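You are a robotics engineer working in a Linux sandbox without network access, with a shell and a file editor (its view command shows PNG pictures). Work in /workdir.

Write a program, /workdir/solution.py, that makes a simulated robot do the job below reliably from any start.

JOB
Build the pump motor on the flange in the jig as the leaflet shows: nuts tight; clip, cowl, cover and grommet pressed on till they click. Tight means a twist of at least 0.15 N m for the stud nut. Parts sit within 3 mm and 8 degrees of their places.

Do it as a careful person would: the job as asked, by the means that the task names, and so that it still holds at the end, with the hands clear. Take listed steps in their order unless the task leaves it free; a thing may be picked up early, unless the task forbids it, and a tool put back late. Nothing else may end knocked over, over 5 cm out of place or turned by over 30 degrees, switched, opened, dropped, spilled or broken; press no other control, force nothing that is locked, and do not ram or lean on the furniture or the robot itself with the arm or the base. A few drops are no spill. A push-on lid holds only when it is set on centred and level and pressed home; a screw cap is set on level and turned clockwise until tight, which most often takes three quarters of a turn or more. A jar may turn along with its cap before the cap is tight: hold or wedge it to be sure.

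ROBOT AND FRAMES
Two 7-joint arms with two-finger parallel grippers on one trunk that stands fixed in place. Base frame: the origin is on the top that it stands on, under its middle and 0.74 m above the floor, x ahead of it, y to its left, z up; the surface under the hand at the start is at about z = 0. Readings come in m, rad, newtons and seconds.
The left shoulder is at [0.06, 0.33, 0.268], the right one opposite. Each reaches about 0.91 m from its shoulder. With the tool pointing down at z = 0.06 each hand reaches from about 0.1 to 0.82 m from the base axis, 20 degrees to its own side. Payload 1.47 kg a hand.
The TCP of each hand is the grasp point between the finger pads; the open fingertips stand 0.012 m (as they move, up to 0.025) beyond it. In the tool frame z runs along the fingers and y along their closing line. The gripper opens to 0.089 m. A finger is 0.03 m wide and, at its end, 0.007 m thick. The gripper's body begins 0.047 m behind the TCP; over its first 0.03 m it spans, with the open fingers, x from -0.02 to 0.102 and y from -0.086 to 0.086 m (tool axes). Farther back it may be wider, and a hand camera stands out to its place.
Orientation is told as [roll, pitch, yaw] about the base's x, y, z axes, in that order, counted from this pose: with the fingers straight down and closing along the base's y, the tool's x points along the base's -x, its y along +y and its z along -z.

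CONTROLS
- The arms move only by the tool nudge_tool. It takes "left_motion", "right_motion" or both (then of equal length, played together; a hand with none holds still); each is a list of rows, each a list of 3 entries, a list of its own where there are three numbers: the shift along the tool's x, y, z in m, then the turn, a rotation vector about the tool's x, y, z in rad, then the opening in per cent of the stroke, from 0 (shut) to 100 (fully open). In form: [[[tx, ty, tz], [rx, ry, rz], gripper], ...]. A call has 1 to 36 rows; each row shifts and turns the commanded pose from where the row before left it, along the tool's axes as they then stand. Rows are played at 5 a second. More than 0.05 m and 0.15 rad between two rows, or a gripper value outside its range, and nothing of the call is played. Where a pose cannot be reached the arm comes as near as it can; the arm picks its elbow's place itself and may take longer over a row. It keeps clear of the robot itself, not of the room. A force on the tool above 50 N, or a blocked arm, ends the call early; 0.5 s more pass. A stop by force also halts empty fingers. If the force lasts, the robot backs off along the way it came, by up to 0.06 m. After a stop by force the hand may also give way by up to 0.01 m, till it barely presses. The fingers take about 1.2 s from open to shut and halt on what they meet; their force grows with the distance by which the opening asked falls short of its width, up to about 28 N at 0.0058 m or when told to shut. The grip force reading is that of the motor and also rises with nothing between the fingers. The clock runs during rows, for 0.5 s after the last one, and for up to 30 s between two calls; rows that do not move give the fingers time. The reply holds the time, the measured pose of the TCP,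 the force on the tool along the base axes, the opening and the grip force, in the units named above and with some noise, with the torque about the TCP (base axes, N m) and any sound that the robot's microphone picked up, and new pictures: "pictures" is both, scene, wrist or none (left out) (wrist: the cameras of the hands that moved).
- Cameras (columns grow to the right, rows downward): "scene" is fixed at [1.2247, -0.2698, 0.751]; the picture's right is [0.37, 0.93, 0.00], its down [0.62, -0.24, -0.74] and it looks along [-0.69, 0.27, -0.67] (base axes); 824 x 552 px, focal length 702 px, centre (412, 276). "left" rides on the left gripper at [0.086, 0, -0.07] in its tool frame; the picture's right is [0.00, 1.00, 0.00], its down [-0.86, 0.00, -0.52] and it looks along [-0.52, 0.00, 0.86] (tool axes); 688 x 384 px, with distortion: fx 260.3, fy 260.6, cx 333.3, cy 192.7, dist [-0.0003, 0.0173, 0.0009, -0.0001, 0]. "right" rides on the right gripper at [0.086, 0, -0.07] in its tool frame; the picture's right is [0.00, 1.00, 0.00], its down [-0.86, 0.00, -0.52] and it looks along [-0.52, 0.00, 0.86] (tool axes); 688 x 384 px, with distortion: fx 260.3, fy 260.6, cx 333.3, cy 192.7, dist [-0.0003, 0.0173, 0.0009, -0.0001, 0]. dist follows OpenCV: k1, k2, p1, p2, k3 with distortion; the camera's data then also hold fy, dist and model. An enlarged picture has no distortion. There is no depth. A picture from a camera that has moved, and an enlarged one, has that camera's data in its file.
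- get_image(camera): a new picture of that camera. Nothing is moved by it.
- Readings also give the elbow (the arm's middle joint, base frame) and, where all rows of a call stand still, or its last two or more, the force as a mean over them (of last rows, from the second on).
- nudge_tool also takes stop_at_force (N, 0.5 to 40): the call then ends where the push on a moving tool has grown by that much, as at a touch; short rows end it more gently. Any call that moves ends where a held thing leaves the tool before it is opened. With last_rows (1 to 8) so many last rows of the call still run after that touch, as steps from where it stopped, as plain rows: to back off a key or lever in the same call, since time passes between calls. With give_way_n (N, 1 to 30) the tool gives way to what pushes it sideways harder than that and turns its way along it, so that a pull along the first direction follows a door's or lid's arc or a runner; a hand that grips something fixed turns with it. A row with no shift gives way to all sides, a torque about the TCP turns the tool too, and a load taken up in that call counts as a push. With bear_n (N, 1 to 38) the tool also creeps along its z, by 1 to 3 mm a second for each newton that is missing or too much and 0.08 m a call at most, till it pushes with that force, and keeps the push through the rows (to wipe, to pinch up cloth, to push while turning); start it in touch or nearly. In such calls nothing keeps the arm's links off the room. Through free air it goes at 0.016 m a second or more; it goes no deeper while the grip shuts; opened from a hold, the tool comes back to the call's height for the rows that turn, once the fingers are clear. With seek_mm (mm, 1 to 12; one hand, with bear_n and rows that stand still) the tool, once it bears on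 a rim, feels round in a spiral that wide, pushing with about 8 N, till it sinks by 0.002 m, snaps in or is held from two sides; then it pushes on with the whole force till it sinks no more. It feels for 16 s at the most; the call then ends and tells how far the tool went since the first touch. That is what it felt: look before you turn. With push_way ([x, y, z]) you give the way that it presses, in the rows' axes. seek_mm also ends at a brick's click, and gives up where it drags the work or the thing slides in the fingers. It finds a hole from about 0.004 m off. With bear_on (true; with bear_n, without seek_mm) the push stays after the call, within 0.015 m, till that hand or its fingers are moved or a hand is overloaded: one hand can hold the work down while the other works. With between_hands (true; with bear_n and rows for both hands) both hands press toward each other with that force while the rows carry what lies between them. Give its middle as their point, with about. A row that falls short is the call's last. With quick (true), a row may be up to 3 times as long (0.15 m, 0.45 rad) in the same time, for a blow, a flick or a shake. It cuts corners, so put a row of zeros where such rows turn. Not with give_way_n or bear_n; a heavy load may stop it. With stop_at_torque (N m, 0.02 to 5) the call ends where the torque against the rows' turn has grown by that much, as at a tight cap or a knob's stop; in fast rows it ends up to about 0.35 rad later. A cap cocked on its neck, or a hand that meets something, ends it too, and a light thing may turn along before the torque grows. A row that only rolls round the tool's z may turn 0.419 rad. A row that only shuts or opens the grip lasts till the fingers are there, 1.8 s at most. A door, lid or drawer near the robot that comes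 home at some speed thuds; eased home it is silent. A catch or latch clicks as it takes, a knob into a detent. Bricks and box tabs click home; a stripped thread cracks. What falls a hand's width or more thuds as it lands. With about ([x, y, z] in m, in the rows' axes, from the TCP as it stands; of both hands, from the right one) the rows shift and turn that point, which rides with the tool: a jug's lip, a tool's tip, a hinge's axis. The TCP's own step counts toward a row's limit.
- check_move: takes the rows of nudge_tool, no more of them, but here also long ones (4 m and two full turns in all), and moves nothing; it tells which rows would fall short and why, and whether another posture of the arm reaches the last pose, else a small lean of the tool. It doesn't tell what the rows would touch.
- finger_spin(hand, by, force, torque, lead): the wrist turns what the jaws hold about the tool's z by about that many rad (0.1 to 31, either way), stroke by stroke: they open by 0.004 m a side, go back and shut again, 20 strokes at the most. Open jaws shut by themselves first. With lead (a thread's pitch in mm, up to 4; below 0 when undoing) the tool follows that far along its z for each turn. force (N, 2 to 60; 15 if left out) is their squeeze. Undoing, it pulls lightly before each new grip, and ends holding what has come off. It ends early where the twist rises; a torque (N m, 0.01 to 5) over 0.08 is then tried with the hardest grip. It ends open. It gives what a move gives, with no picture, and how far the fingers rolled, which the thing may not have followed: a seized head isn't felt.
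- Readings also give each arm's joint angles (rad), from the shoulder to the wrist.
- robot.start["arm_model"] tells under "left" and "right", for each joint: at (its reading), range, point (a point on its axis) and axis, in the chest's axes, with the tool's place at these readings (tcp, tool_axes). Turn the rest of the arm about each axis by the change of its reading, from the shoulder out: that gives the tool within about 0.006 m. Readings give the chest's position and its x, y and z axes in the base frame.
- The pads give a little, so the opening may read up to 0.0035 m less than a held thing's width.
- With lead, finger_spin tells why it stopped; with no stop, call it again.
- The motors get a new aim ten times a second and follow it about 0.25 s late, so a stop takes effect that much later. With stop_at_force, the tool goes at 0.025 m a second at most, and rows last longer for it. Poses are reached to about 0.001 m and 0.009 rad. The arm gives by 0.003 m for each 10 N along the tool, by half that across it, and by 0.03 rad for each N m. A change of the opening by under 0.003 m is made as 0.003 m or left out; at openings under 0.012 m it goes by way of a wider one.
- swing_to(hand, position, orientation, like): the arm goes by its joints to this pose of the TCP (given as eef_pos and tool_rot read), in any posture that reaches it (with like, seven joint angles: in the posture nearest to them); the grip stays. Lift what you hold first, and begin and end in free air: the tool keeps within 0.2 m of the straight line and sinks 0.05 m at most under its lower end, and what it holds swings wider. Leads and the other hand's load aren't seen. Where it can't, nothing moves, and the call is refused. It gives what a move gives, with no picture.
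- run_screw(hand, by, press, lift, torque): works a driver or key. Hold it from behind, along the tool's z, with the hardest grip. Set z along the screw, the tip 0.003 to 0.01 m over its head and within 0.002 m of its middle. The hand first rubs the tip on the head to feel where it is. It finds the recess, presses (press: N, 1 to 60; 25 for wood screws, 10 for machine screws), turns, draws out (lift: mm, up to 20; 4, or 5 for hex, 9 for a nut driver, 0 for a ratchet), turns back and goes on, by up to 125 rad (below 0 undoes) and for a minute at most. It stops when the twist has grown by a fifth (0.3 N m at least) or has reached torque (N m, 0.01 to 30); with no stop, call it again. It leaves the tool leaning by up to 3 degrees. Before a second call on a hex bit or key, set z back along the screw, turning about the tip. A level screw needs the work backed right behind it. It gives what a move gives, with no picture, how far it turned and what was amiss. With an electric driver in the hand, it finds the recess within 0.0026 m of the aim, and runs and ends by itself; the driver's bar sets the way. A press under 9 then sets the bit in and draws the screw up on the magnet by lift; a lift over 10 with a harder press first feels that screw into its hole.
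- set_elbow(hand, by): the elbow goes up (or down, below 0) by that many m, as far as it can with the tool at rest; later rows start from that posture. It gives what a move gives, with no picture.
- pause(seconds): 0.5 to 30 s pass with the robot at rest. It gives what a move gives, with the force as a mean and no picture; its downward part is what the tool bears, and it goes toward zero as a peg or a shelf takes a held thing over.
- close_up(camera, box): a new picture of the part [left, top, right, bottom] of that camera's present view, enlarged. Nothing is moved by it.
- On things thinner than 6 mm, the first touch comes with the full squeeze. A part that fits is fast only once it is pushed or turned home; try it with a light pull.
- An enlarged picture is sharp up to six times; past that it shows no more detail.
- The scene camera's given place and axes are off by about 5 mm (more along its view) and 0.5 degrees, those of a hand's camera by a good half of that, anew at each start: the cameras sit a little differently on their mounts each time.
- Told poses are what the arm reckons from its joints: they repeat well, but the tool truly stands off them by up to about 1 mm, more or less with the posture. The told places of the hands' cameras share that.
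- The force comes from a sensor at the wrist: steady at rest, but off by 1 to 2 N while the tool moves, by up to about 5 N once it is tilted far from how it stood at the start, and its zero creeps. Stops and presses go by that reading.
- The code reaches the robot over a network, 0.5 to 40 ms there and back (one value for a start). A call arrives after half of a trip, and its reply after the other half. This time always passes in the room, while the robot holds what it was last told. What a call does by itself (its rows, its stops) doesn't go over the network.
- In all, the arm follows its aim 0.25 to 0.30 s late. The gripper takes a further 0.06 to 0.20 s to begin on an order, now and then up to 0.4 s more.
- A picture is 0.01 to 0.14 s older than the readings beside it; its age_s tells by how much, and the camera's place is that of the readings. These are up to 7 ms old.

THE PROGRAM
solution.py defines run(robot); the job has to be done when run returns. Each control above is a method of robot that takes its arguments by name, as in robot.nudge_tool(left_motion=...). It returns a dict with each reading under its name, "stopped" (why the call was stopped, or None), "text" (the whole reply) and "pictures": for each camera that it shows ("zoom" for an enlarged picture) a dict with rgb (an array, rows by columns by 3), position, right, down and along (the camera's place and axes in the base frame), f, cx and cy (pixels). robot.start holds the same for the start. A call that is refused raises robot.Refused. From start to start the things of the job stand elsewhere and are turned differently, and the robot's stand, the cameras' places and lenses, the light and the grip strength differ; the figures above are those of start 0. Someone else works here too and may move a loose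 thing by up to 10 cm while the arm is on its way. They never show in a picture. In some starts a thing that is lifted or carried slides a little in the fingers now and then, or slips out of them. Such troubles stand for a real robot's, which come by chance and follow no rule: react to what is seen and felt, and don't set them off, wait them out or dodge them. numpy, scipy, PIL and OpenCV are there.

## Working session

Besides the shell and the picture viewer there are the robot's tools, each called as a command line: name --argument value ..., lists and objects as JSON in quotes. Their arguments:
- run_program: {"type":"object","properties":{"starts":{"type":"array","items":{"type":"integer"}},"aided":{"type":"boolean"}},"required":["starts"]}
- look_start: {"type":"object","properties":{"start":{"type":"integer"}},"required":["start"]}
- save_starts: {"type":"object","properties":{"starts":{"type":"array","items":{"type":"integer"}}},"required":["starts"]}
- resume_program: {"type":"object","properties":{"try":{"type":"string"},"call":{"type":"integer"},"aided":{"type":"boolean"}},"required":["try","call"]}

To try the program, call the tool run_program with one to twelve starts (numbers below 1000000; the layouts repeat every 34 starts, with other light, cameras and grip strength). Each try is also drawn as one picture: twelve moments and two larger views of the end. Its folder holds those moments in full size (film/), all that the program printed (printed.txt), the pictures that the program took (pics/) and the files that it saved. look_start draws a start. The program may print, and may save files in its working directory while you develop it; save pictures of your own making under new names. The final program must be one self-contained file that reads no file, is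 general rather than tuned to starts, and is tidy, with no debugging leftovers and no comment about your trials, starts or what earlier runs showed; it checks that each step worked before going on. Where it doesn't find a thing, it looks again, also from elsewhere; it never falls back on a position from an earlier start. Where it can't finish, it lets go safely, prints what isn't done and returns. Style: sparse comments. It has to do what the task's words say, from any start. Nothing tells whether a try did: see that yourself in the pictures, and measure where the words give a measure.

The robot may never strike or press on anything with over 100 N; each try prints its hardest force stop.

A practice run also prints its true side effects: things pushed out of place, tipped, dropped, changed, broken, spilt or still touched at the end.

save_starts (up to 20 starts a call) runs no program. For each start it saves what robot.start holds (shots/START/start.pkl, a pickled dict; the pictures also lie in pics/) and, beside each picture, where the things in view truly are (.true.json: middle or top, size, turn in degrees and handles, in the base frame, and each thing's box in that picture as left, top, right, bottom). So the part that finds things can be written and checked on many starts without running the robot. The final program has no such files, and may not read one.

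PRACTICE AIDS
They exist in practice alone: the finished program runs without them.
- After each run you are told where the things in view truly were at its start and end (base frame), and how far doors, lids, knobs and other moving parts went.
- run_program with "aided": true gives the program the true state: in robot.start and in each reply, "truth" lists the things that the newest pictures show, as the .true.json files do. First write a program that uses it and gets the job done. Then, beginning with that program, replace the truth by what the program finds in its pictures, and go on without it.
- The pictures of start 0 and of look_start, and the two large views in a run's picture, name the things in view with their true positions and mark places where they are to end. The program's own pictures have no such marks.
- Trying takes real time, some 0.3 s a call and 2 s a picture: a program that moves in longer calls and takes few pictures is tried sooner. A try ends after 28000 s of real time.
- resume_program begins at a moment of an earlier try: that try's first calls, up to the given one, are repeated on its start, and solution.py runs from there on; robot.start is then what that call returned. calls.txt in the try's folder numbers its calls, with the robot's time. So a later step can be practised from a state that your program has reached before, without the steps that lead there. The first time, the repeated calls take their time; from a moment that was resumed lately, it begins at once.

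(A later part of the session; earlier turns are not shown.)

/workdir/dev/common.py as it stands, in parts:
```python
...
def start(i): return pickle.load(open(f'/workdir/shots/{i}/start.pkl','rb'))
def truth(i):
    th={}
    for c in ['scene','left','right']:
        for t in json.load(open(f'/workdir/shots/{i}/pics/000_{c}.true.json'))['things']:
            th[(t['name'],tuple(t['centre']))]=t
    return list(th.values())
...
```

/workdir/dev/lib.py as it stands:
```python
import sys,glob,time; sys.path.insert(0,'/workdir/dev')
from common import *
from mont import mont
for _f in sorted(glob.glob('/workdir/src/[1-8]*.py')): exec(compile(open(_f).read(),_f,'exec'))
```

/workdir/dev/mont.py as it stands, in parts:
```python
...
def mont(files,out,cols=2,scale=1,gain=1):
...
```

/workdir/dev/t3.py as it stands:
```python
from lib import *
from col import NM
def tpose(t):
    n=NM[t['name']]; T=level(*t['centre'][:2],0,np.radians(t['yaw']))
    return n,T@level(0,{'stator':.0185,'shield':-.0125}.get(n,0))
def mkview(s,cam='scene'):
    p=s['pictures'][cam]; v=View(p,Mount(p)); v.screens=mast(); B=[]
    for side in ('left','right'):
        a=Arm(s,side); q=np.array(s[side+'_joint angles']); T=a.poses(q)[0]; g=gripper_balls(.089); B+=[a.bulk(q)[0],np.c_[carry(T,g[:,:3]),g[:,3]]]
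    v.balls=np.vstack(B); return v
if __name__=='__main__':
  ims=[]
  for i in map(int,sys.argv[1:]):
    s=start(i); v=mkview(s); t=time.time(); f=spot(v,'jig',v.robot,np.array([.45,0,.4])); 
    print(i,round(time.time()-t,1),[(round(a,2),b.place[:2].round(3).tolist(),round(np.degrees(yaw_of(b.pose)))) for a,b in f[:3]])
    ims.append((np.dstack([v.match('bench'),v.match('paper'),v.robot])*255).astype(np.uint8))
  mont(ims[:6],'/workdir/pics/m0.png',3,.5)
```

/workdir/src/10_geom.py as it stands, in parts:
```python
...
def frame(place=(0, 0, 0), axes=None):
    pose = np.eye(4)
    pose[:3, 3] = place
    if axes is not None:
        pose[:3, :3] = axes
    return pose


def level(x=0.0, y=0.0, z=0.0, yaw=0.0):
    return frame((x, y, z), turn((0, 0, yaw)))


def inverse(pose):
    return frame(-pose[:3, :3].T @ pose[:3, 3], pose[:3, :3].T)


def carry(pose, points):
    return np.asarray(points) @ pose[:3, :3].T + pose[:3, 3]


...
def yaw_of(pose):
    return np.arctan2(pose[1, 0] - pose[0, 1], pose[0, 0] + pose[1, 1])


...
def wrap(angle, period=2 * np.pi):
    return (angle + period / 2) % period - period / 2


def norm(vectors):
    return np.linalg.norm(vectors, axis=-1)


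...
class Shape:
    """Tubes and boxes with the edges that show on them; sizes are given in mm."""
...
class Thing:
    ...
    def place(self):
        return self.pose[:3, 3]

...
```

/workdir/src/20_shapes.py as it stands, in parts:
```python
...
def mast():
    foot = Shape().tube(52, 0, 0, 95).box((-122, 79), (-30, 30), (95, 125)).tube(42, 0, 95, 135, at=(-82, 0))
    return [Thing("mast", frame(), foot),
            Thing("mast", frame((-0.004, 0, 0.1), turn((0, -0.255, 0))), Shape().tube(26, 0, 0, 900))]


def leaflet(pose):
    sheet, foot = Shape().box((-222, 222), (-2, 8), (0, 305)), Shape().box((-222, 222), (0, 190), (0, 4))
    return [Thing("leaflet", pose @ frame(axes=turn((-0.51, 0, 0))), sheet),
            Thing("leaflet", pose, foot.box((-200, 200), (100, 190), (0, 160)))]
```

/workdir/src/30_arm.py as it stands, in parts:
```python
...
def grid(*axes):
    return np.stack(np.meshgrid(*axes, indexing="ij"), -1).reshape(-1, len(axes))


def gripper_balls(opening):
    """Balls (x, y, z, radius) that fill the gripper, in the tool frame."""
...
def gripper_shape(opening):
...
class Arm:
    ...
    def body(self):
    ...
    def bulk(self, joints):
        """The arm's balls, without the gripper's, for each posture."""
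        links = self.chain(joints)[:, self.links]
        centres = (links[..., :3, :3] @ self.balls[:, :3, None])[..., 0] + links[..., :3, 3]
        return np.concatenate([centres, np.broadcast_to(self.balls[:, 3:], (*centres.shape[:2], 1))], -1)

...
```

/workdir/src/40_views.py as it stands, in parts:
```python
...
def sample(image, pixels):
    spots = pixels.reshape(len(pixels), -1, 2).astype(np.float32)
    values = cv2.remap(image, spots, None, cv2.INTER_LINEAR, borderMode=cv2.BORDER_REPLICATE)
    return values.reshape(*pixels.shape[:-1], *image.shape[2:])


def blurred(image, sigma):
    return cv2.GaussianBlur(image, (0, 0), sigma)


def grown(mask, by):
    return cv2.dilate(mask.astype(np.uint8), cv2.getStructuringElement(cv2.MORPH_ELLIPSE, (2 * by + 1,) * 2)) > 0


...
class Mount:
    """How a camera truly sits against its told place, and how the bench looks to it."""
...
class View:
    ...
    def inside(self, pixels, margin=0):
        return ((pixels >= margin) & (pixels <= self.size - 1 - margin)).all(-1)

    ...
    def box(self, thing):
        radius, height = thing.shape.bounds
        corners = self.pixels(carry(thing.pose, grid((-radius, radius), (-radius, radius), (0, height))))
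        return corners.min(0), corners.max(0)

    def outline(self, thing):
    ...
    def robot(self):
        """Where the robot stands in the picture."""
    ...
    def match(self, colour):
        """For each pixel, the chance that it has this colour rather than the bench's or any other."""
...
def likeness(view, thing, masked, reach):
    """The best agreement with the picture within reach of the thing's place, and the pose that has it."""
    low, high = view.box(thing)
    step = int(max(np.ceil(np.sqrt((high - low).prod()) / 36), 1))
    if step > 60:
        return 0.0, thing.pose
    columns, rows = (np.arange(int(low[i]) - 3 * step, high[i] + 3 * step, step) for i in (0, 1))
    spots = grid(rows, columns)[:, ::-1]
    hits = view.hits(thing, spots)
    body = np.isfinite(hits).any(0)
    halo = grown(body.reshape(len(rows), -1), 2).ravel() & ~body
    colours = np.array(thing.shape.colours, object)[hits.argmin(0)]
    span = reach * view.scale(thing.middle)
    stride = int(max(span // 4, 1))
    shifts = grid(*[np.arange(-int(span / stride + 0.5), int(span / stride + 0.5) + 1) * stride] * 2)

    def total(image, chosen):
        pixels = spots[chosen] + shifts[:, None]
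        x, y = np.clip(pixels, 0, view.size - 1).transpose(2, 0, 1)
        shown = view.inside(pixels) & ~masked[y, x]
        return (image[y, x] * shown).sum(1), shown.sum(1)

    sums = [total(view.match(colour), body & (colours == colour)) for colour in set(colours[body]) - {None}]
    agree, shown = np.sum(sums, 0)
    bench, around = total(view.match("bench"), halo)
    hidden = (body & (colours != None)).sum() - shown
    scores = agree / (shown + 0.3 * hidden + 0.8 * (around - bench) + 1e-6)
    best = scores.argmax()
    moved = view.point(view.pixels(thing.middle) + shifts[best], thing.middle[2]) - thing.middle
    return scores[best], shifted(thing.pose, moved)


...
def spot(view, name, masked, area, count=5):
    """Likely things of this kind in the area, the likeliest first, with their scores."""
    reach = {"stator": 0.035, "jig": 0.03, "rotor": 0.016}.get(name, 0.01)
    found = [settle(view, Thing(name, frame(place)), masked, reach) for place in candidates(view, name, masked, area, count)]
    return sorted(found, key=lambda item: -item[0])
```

View /workdir/pics/m0.png

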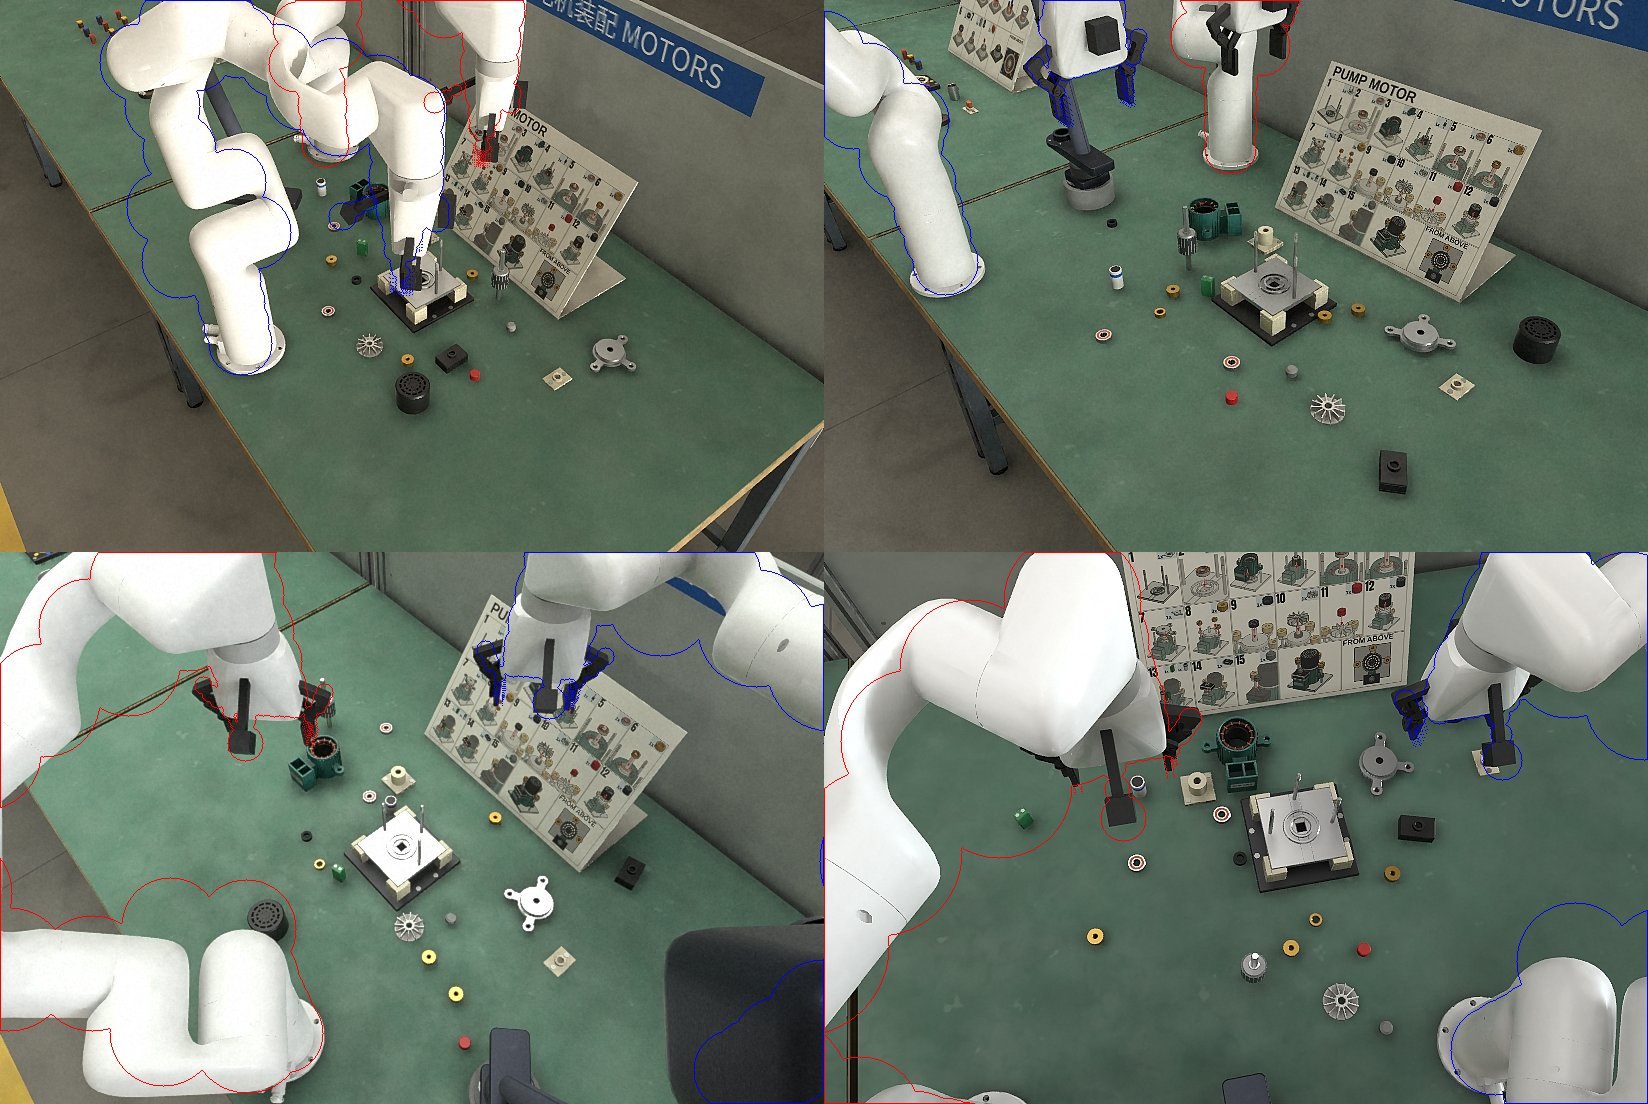

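```bash
cd /workdir && sed -i 's/np.arange(int(low\[i\]) - 3 \* step, high\[i\] + 3 \* step, step)/np.arange(int(low[i]) - 3 * step, int(high[i]) + 4 * step, step)/' src/40_views.py && python3 dev/t3.py 8 4 9 10 15 17 0 1 2 3 5 6 7 11 12 13 14 16 18 19 | sed 's/np.float64//g'
```

```text
8 0.2 [((0.59), [0.637, 0.014], 46), ((0.59), [0.48, 0.159], 75), ((0.55), [0.771, 0.29], 60)]
4 0.2 [((0.86), [0.39, -0.117], 44), ((0.63), [0.641, 0.079], -8), ((0.62), [0.512, 0.167], 52)]
9 0.2 [((0.93), [0.513, 0.045], 0), ((0.61), [0.38, 0.346], 85), ((0.27), [0.752, 0.031], 17)]
10 0.2 [((0.89), [0.39, 0.18], 44), ((0.67), [0.222, -0.341], -6), ((0.66), [0.489, -0.137], 44)]
15 0.2 [((0.85), [0.367, -0.125], 46), ((0.61), [0.439, 0.199], 6), ((0.6), [0.644, -0.043], 54)]
17 0.2 [((0.65), [0.652, 0.291], 58), ((0.62), [0.528, 0.086], 42), ((0.6), [0.797, -0.127], 38)]
0 0.2 [((0.86), [0.501, 0.059], 0), ((0.58), [0.373, 0.344], 9), ((0.24), [0.688, 0.214], 29)]
1 0.2 [((0.92), [0.39, -0.046], 0), ((0.62), [0.582, -0.329], 0), ((0.6), [0.281, -0.347], -2)]
2 0.2 [((0.92), [0.412, -0.148], 0), ((0.65), [0.737, -0.079], 83), ((0.13), [0.164, -0.155], 77)]
3 0.2 [((0.83), [0.402, -0.06], 0), ((0.61), [0.594, -0.347], 6), ((0.61), [0.301, -0.365], 4)]
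5 0.2 [((0.89), [0.503, -0.048], -2), ((0.62), [0.3, -0.348], 62), ((0.59), [0.616, -0.305], 0)]
6 0.1 [((0.83), [0.495, 0.058], 0), ((0.57), [0.37, 0.419], 68)]
7 0.2 [((0.85), [0.496, 0.058], 0), ((0.6), [0.626, 0.368], 0), ((0.57), [0.374, 0.349], -4)]
11 0.1 [((0.93), [0.395, -0.108], 44), ((0.62), [0.716, -0.02], 48)]
12 0.2 [((0.88), [0.413, -0.058], 0), ((0.68), [0.288, -0.349], 13), ((0.61), [0.606, -0.374], 38)]
13 0.2 [((0.91), [0.493, -0.061], -2), ((0.61), [0.395, -0.345], -4), ((0.2), [0.268, -0.103], 69)]
14 0.2 [((0.93), [0.377, -0.095], 46), ((0.61), [0.674, 0.048], 54), ((0.6), [0.488, 0.235], 50)]
16 0.2 [((0.94), [0.488, -0.06], 0), ((0.63), [0.566, -0.383], -8), ((0.1), [0.535, 0.192], 77)]
18 0.2 [((0.9), [0.493, 0.063], 0), ((0.62), [0.579, 0.367], -2), ((0.26), [0.703, 0.28], 23)]
19 0.2 [((0.89), [0.501, 0.044], 0), ((0.56), [0.369, 0.343], 29), ((0.27), [0.71, 0.017], 68)]
```

```bash
cd /workdir && python3 - <<'E'
s=open('src/40_views.py').read()
s=s.replace("""    halo = grown(body.reshape(len(rows), -1), 2).ravel() & ~body
""","""    halo = (grown(body.reshape(len(rows), -1), 3) & ~grown(body.reshape(len(rows), -1), 1)).ravel()
""")
s=s.replace("""    scores = agree / (shown + 0.3 * hidden + 0.8 * (around - bench) + 1e-6)
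""","""    scores = agree / (shown + 0.3 * hidden + 1e-6) * (0.3 + 0.7 * bench / (around + 0.15 * (halo.sum() - around)))
""")
s=s.replace("""    if step > 60:
        return 0.0, thing.pose
""","""    if step > 60 or (high - low).min() < 4:
        return 0.0, thing.pose
""")
s+='''

def evidence(views, colour, points):
    """Mean match of each row of points, from -1 to 1; what cannot be seen counts as 0."""
    total = 0
    for view in views:
        pixels = view.pixels(points)
        paint = (2 * blurred(view.match(colour), 1.5) - 1) * ~view.robot
        total = total + (sample(paint.astype(np.float32), pixels) * view.inside(pixels)).mean(-1)
    return total / len(views)


def find_leaflet(views, jig):
    """The leaflet's pose, at the middle of its lower edge, and how well it shows there."""
    along = np.linspace(-0.205, 0.205, 12)
    sheet = np.vstack([grid(along, (0,), (0.006, 0.1, 0.2, 0.29)), grid((-0.21, 0.21), (0,), np.linspace(0.02, 0.28, 8))])
    rim = np.vstack([grid(along, (0,), (0.325,)), grid((-0.24, 0.24), (0,), np.linspace(0.03, 0.28, 6))])
    lean = leaflet(frame())[0].pose
    sheet, rim, front = carry(lean, sheet), carry(lean, rim), grid(along, (-0.012,), (0,))
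    trials = grid(np.arange(-0.15, 0.16, 0.03), np.arange(0.13, 0.36, 0.02), np.arange(0, 2 * np.pi, 0.1))
    for spread in (0.02, 0.007, None):
        poses = np.array([level(*jig.place, yaw) @ level(x, y) for x, y, yaw in trials])
        on, off, before = (points @ poses[:, :3, :3].transpose(0, 2, 1) + poses[:, None, :3, 3] for points in (sheet, rim, front))
        scores = evidence(views, "paper", on) - 0.4 * evidence(views, "paper", off) + 0.4 * evidence(views, "bench", before)
        if spread:
            trials = trials[scores.argmax()] + grid(*[np.linspace(-1.5, 1.5, 9) * spread] * 3) * (2, 1, 3)
    return poses[scores.argmax()], scores.max()


def find_wall(views, sheet):
    """The partition behind the leaflet, put as near as it can be where its foot does not show."""
    trials = grid(np.arange(0.19, 0.33, 0.005), np.arange(-0.12, 0.121, 0.01))
    poses = np.array([sheet @ level(0, y, 0, yaw) for y, yaw in trials])
    along = np.r_[np.linspace(-0.7, -0.24, 20), np.linspace(0.24, 0.7, 20)]
    near, far = (grid(along, (y,), (0,)) @ poses[:, :3, :3].transpose(0, 2, 1) + poses[:, None, :3, 3] for y in (-0.015, 0.015))
    scores = evidence(views, "bench", near) - evidence(views, "bench", far) - 0.3 * trials[:, 0] - 0.2 * np.abs(trials[:, 1])
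    return Thing("wall", poses[scores.argmax()], Shape().box((-1500, 1500), (-8, 45), (0, 520)))
'''
open('src/40_views.py','w').write(s)
s=open('dev/t3.py').read()
s=s[:s.index("def mkview")]+'''def mkview(s,cam='scene'):
    p=dict(s['pictures'][cam])
    if cam!='scene': p['rgb']=cv2.undistort(p['rgb'],np.array([[p['f'],0,p['cx']],[0,p['fy'],p['cy']],[0,0,1]]),np.array(p['dist']))
    v=View(p,Mount(p)); v.screens=mast(); B=[]
    for side in ('left','right'):
        a=Arm(s,side); q=np.array(s[side+'_joint angles']); T=a.poses(q)[0]; g=gripper_balls(.089); B+=[a.bulk(q)[0]]
        if side==cam: v.screens.append(Thing('hand',frame(s[side+'_eef_pos'],T[:3,:3]),gripper_shape(.089))); B.pop()
        else: B.append(np.c_[carry(T,g[:,:3]),g[:,3]])
    v.balls=np.vstack(B); return v
if __name__=='__main__':
  ims=[]; out={}
  for i in map(int,sys.argv[1:]):
    s=start(i); vs=[mkview(s,c) for c in ('scene','left','right')]; t=time.time(); f=sorted([x for v in vs for x in spot(v,'jig',v.robot,np.array([.45,0,.4]))],key=lambda x:-x[0]); jig=f[0][1]
    L,sc=find_leaflet(vs,jig); W=find_wall(vs,L); rel=inverse(L)@jig.pose; w=inverse(L)@W.pose
    print(i,round(time.time()-t,1),np.array([a for a,b in f[:4]]).round(2),jig.place[:2],'leaf %.2f yaw %.1f'%(sc,np.degrees(yaw_of(L))),'jig',rel[:2,3],round(np.degrees(wrap(yaw_of(rel),np.pi/2))),'wall %.3f %.1f'%(w[1,3],np.degrees(yaw_of(L@w))))
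    v=vs[0]; im=v.rgb[:,:,::-1].copy(); out[i]=(jig.pose,L,W.pose)
    for th in leaflet(L)+[W,jig]+mast(): cv2.drawContours(im,cv2.findContours(v.outline(th).astype(np.uint8),cv2.RETR_LIST,cv2.CHAIN_APPROX_NONE)[0],-1,(0,0,255) if th is not W else (0,255,255),2)
    ims.append(im)
  mont(ims,'/workdir/pics/m0.png',5,.4); pickle.dump(out,open('/workdir/dev/room.pkl','wb'))
'''
open('dev/t3.py','w').write(s)
E
python3 dev/t3.py $(seq 0 19)
```

```text
0 0.8 [0.94 0.84 0.47 0.46] [0.497 0.05 ] leaf 0.63 yaw -1.2 jig [ 0.0045 -0.2274] 1 wall 0.230 -1.2
1 0.8 [0.92 0.9  0.87 0.57] [ 0.3879 -0.048 ] leaf 0.87 yaw -176.7 jig [ 0.0442 -0.2228] -1 wall 0.225 179.3
2 0.7 [0.9  0.89 0.88 0.54] [ 0.4122 -0.1476] leaf 0.69 yaw -91.2 jig [-0.015 -0.23 ] -1 wall 0.210 -90.0
3 0.8 [0.86 0.81 0.69 0.54] [ 0.395  -0.0497] leaf 0.82 yaw -177.0 jig [ 0.045  -0.2326] -3 wall 0.225 -178.8
4 0.9 [0.84 0.84 0.82 0.58] [ 0.3875 -0.1059] leaf 0.77 yaw -40.4 jig [-0.0503 -0.2224] -3 wall 0.220 -44.4
5 0.8 [0.92 0.85 0.8  0.56] [ 0.506  -0.0482] leaf 0.84 yaw -175.8 jig [-0.045  -0.1975] -2 wall 0.245 -179.8
6 0.7 [0.85 0.82 0.81 0.52] [0.4969 0.0507] leaf 0.70 yaw 0.4 jig [-0.0697 -0.2349] -2 wall 0.220 -0.2
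7 0.9 [0.92 0.91 0.85 0.51] [0.5038 0.0497] leaf 0.86 yaw 3.1 jig [-0.0097 -0.2225] -3 wall 0.240 0.2
8 0.9 [0.75 0.51 0.51 0.48] [ 0.3844 -0.1724] leaf 0.71 yaw -42.2 jig [ 0.1095 -0.2277] -7 wall 0.205 -42.2
9 0.9 [0.94 0.92 0.91 0.53] [0.4986 0.0515] leaf 0.75 yaw -2.6 jig [ 0.0098 -0.2149] 3 wall 0.215 0.9
10 0.9 [0.91 0.87 0.81 0.61] [0.3888 0.1782] leaf 0.97 yaw -135.7 jig [-0.0098 -0.2251] 0 wall 0.220 -135.7
11 0.7 [0.92 0.91 0.73 0.54] [ 0.3889 -0.1076] leaf 0.91 yaw -47.8 jig [-0.0053 -0.2251] 2 wall 0.225 -44.4
12 0.8 [0.89 0.88 0.84 0.52] [ 0.4019 -0.0523] leaf 0.60 yaw 177.2 jig [ 0.0202 -0.2149] 3 wall 0.245 -179.4
13 0.7 [0.9  0.89 0.86 0.6 ] [ 0.5    -0.0485] leaf 0.85 yaw 175.0 jig [ 0.0802 -0.2251] 5 wall 0.230 -179.2
14 0.9 [0.92 0.88 0.87 0.56] [ 0.3888 -0.1016] leaf 0.88 yaw -44.9 jig [ 0.0255 -0.2349] -1 wall 0.210 -45.5
15 0.9 [0.82 0.82 0.65 0.55] [ 0.3511 -0.1381] leaf 0.64 yaw -45.7 jig [ 0.     -0.1775] 2 wall 0.330 -50.3
16 0.8 [0.91 0.9  0.85 0.53] [ 0.4875 -0.0602] leaf 0.70 yaw -179.2 jig [-0.0705 -0.2349] -1 wall 0.210 -179.7
17 0.9 [0.73 0.71 0.57 0.54] [ 0.3877 -0.1819] leaf 0.61 yaw -44.5 jig [ 0.0202 -0.2175] 3 wall 0.220 -45.6
18 0.9 [0.89 0.88 0.88 0.58] [0.5  0.05] leaf 0.73 yaw -0.8 jig [ 0.0548 -0.2401] 1 wall 0.215 -0.8
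19 0.8 [0.9  0.88 0.84 0.5 ] [0.5036 0.0466] leaf 0.68 yaw 1.3 jig [-0.0398 -0.23  ] 1 wall 0.190 -2.7
```

View /workdir/pics/m0.png

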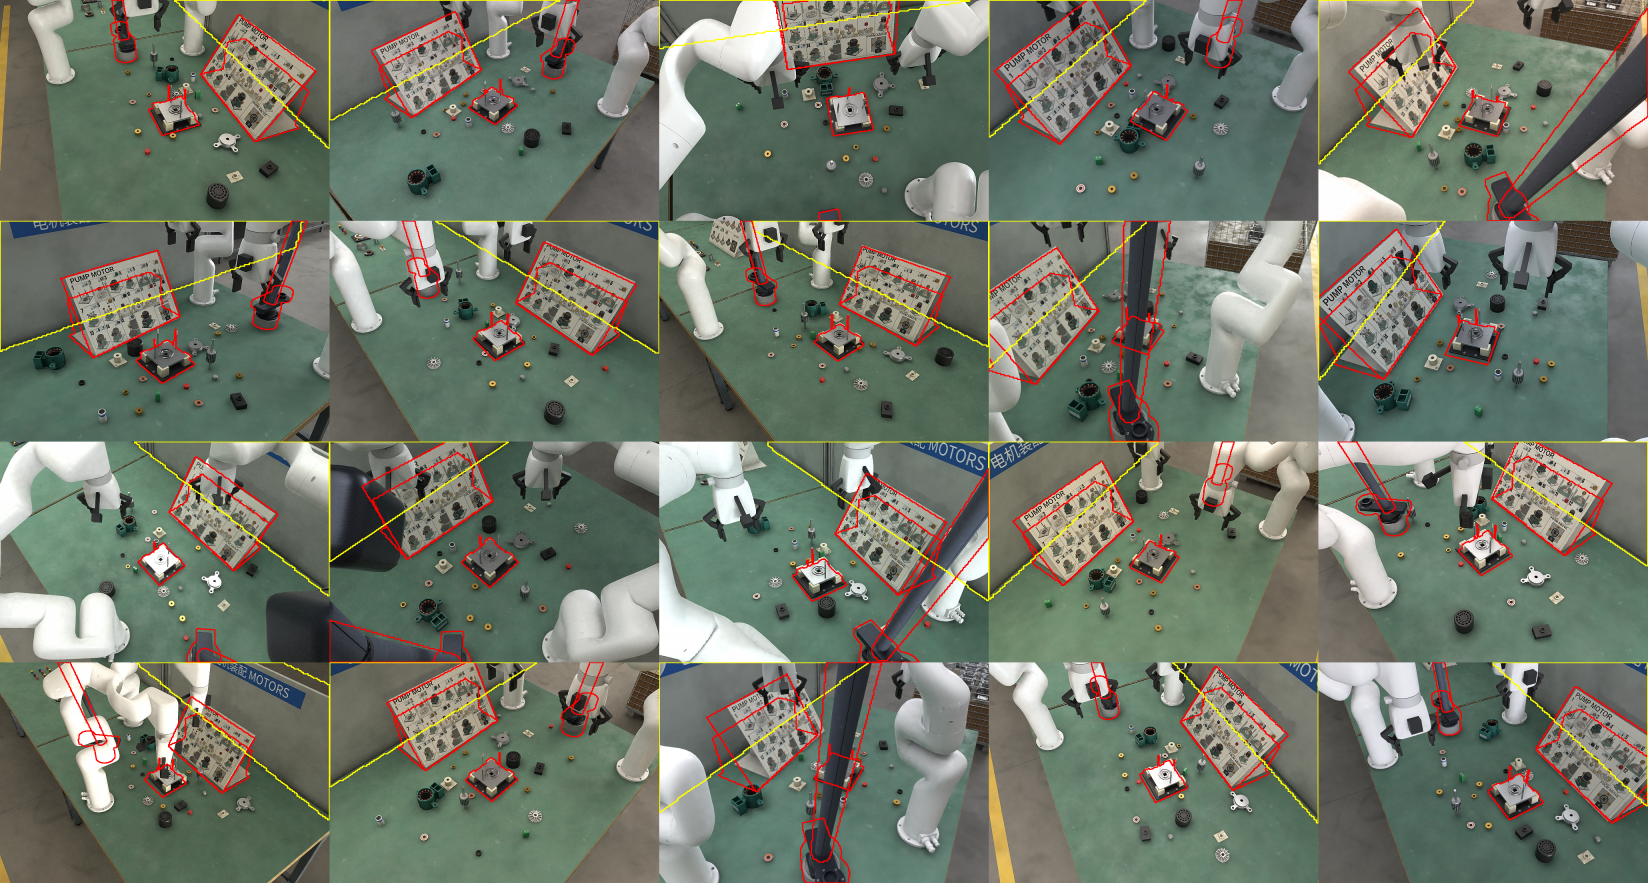

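```bash
cd /workdir && cat > dev/t4.py <<'E'
from t3 import *
room=pickle.load(open('/workdir/dev/room.pkl','rb')); good={};bad={}
for i in range(20):
  s=start(i); J,L,W=room[i]; jig=Thing('jig',J); tr=[tpose(t) for t in truth(i)]
  for cam in sys.argv[1:]:
    v=mkview(s,cam); t=time.time()
    m=v.robot.copy()
    for th in leaflet(L): m|=grown(v.outline(th),4)
    m|=grown(v.outline(jig),1); area=np.r_[jig.place[:2],.6]; line=[]
    for n in list(SHAPES)[1:]:
        f=spot(v,n,m,area,COUNTS[n]+3)
        for k,(sc,th) in enumerate(f):
            if carry(inverse(W),th.place)[1]>0: continue
            d=[(norm(T[:2,3]-th.place[:2]),nn,T) for nn,T in tr]; d=min(d,key=lambda x:x[0]); ok=d[1]==n and d[0]<.025
            if n in('stand','socket','grommet'): ok=k==0 and d[0]>.02
            (good if ok else bad).setdefault(n,[]).append((round(float(sc),2),i,d[1] if d[0]<.025 else '-',int(np.degrees(wrap(yaw_of(th.pose)-yaw_of(d[2]),PERIODS[n]))) if n in PERIODS else 0))
            if ok and sc>.5: m|=grown(v.outline(th),1)
  print(i,round(time.time()-t,1),end='; ')
print()
for n in good: print(n,len(good[n]),'med',np.median([g[0] for g in good[n]]).round(2),[g[:2] for g in sorted(good[n])[:6]],'yawerr',sorted(abs(g[3]) for g in good[n] if g[0]>.5)[-3:],'\n    BAD',[g[:3] for g in sorted(bad.get(n,[]))[::-1][:5]])
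E
python3 dev/t4.py scene
```

```text
0 2.0; 1 1.8; 2 2.2; 3 2.2; 4 1.9; 5 2.1; 6 1.9; 7 2.0; 8 2.0; 9 2.3; 10 1.8; 11 2.1; 12 2.2; 13 2.0; 14 2.0; 15 1.8; 16 2.0; 17 1.9; 18 2.2; 19 2.2; 
stator 18 med 0.72 [(0.43, 12), (0.59, 2), (0.6, 11), (0.63, 10), (0.69, 13), (0.71, 3)] yawerr [3, 3, 4] 
    BAD [(0.33, 12, 'cowl'), (0.33, 9, 'cowl'), (0.3, 19, 'cowl'), (0.3, 16, 'cowl'), (0.3, 14, 'cowl')]
cowl 17 med 0.85 [(0.6, 10), (0.78, 13), (0.79, 5), (0.8, 9), (0.81, 4), (0.83, 18)] yawerr [0, 0, 0] 
    BAD [(0.53, 11, 'shield'), (0.53, 11, 'connector'), (0.49, 16, 'shield'), (0.49, 14, 'cover'), (0.49, 13, 'shield')]
shield 18 med 0.93 [(0.79, 6), (0.85, 5), (0.86, 13), (0.9, 9), (0.91, 3), (0.92, 1)] yawerr [2, 2, 3] 
    BAD [(0.83, 8, '-'), (0.67, 10, '-'), (0.65, 18, '-'), (0.63, 19, '-'), (0.63, 16, '-')]
rotor 16 med 0.76 [(0.54, 17), (0.66, 16), (0.67, 1), (0.7, 5), (0.72, 9), (0.73, 7)] yawerr [0, 0, 0] 
    BAD [(0.82, 18, 'cover'), (0.8, 6, '-'), (0.73, 10, '-'), (0.72, 7, '-'), (0.71, 18, 'fan')]
stand 19 med 0.89 [(0.69, 14), (0.7, 12), (0.79, 0), (0.81, 1), (0.84, 7), (0.86, 18)] yawerr [68, 75, 83] 
    BAD [(0.76, 10, 'fan'), (0.74, 2, 'fan'), (0.73, 18, 'fan'), (0.72, 15, 'fan'), (0.71, 16, 'fan')]
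fan 18 med 0.9 [(0.57, 0), (0.67, 9), (0.8, 4), (0.86, 5), (0.88, 13), (0.9, 11)] yawerr [0, 0, 0] 
    BAD [(0.71, 18, 'cover'), (0.71, 10, '-'), (0.69, 18, '-'), (0.66, 19, '-'), (0.66, 14, '-')]
cover 20 med 0.85 [(0.68, 9), (0.73, 17), (0.76, 8), (0.77, 13), (0.82, 4), (0.82, 5)] yawerr [6, 6, 7] 
    BAD [(0.67, 6, '-'), (0.58, 11, 'connector'), (0.58, 8, '-'), (0.54, 10, '-'), (0.54, 10, '-')]
socket 18 med 0.96 [(0.51, 12), (0.55, 8), (0.89, 3), (0.94, 4), (0.94, 5), (0.94, 13)] yawerr [79, 83, 89] 
    BAD [(0.69, 19, 'fan'), (0.67, 17, 'fan'), (0.59, 1, '-'), (0.58, 18, '-'), (0.58, 15, 'nut')]
capacitor 32 med 0.86 [(0.69, 4), (0.7, 4), (0.8, 15), (0.8, 15), (0.83, 3), (0.83, 19)] yawerr [0, 0, 0] 
    BAD [(0.54, 17, '-'), (0.47, 17, '-'), (0.46, 10, 'bearing'), (0.43, 18, 'bearing'), (0.43, 2, 'seal')]
bearing 33 med 0.67 [(0.47, 6), (0.52, 1), (0.55, 5), (0.55, 17), (0.57, 8), (0.57, 9)] yawerr [0, 0, 0] 
    BAD [(0.57, 17, 'fan'), (0.39, 18, 'clip'), (0.39, 10, 'clip'), (0.35, 15, '-'), (0.35, 4, 'clip')]
nut 58 med 0.77 [(0.43, 17), (0.47, 10), (0.49, 10), (0.51, 7), (0.54, 14), (0.56, 12)] yawerr [0, 0, 0] 
    BAD [(0.62, 2, 'spacer'), (0.61, 19, 'spacer'), (0.59, 11, 'spacer'), (0.58, 18, 'spacer'), (0.57, 7, 'spacer')]
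clip 20 med 0.7 [(0.63, 16), (0.64, 8), (0.65, 1), (0.65, 10), (0.65, 11), (0.68, 6)] yawerr [0, 0, 0] 
    BAD [(0.09, 17, '-')]
seal 20 med 0.74 [(0.36, 8), (0.63, 4), (0.66, 1), (0.67, 17), (0.68, 10), (0.68, 11)] yawerr [0, 0, 0] 
    BAD [(0.62, 14, '-'), (0.61, 6, '-'), (0.58, 5, '-'), (0.57, 14, '-'), (0.56, 14, '-')]
spacer 18 med 0.72 [(0.33, 12), (0.55, 10), (0.65, 18), (0.68, 1), (0.69, 0), (0.69, 6)] yawerr [0, 0, 0] 
    BAD [(0.56, 17, 'nut'), (0.37, 10, 'nut'), (0.36, 10, 'nut'), (0.36, 5, '-'), (0.35, 5, '-')]
grommet 20 med 0.88 [(0.47, 12), (0.55, 11), (0.74, 0), (0.76, 16), (0.77, 8), (0.77, 9)] yawerr [0, 0, 0] 
    BAD [(0.82, 1, '-'), (0.81, 1, '-'), (0.71, 10, 'capacitor'), (0.68, 8, '-'), (0.66, 17, '-')]
```

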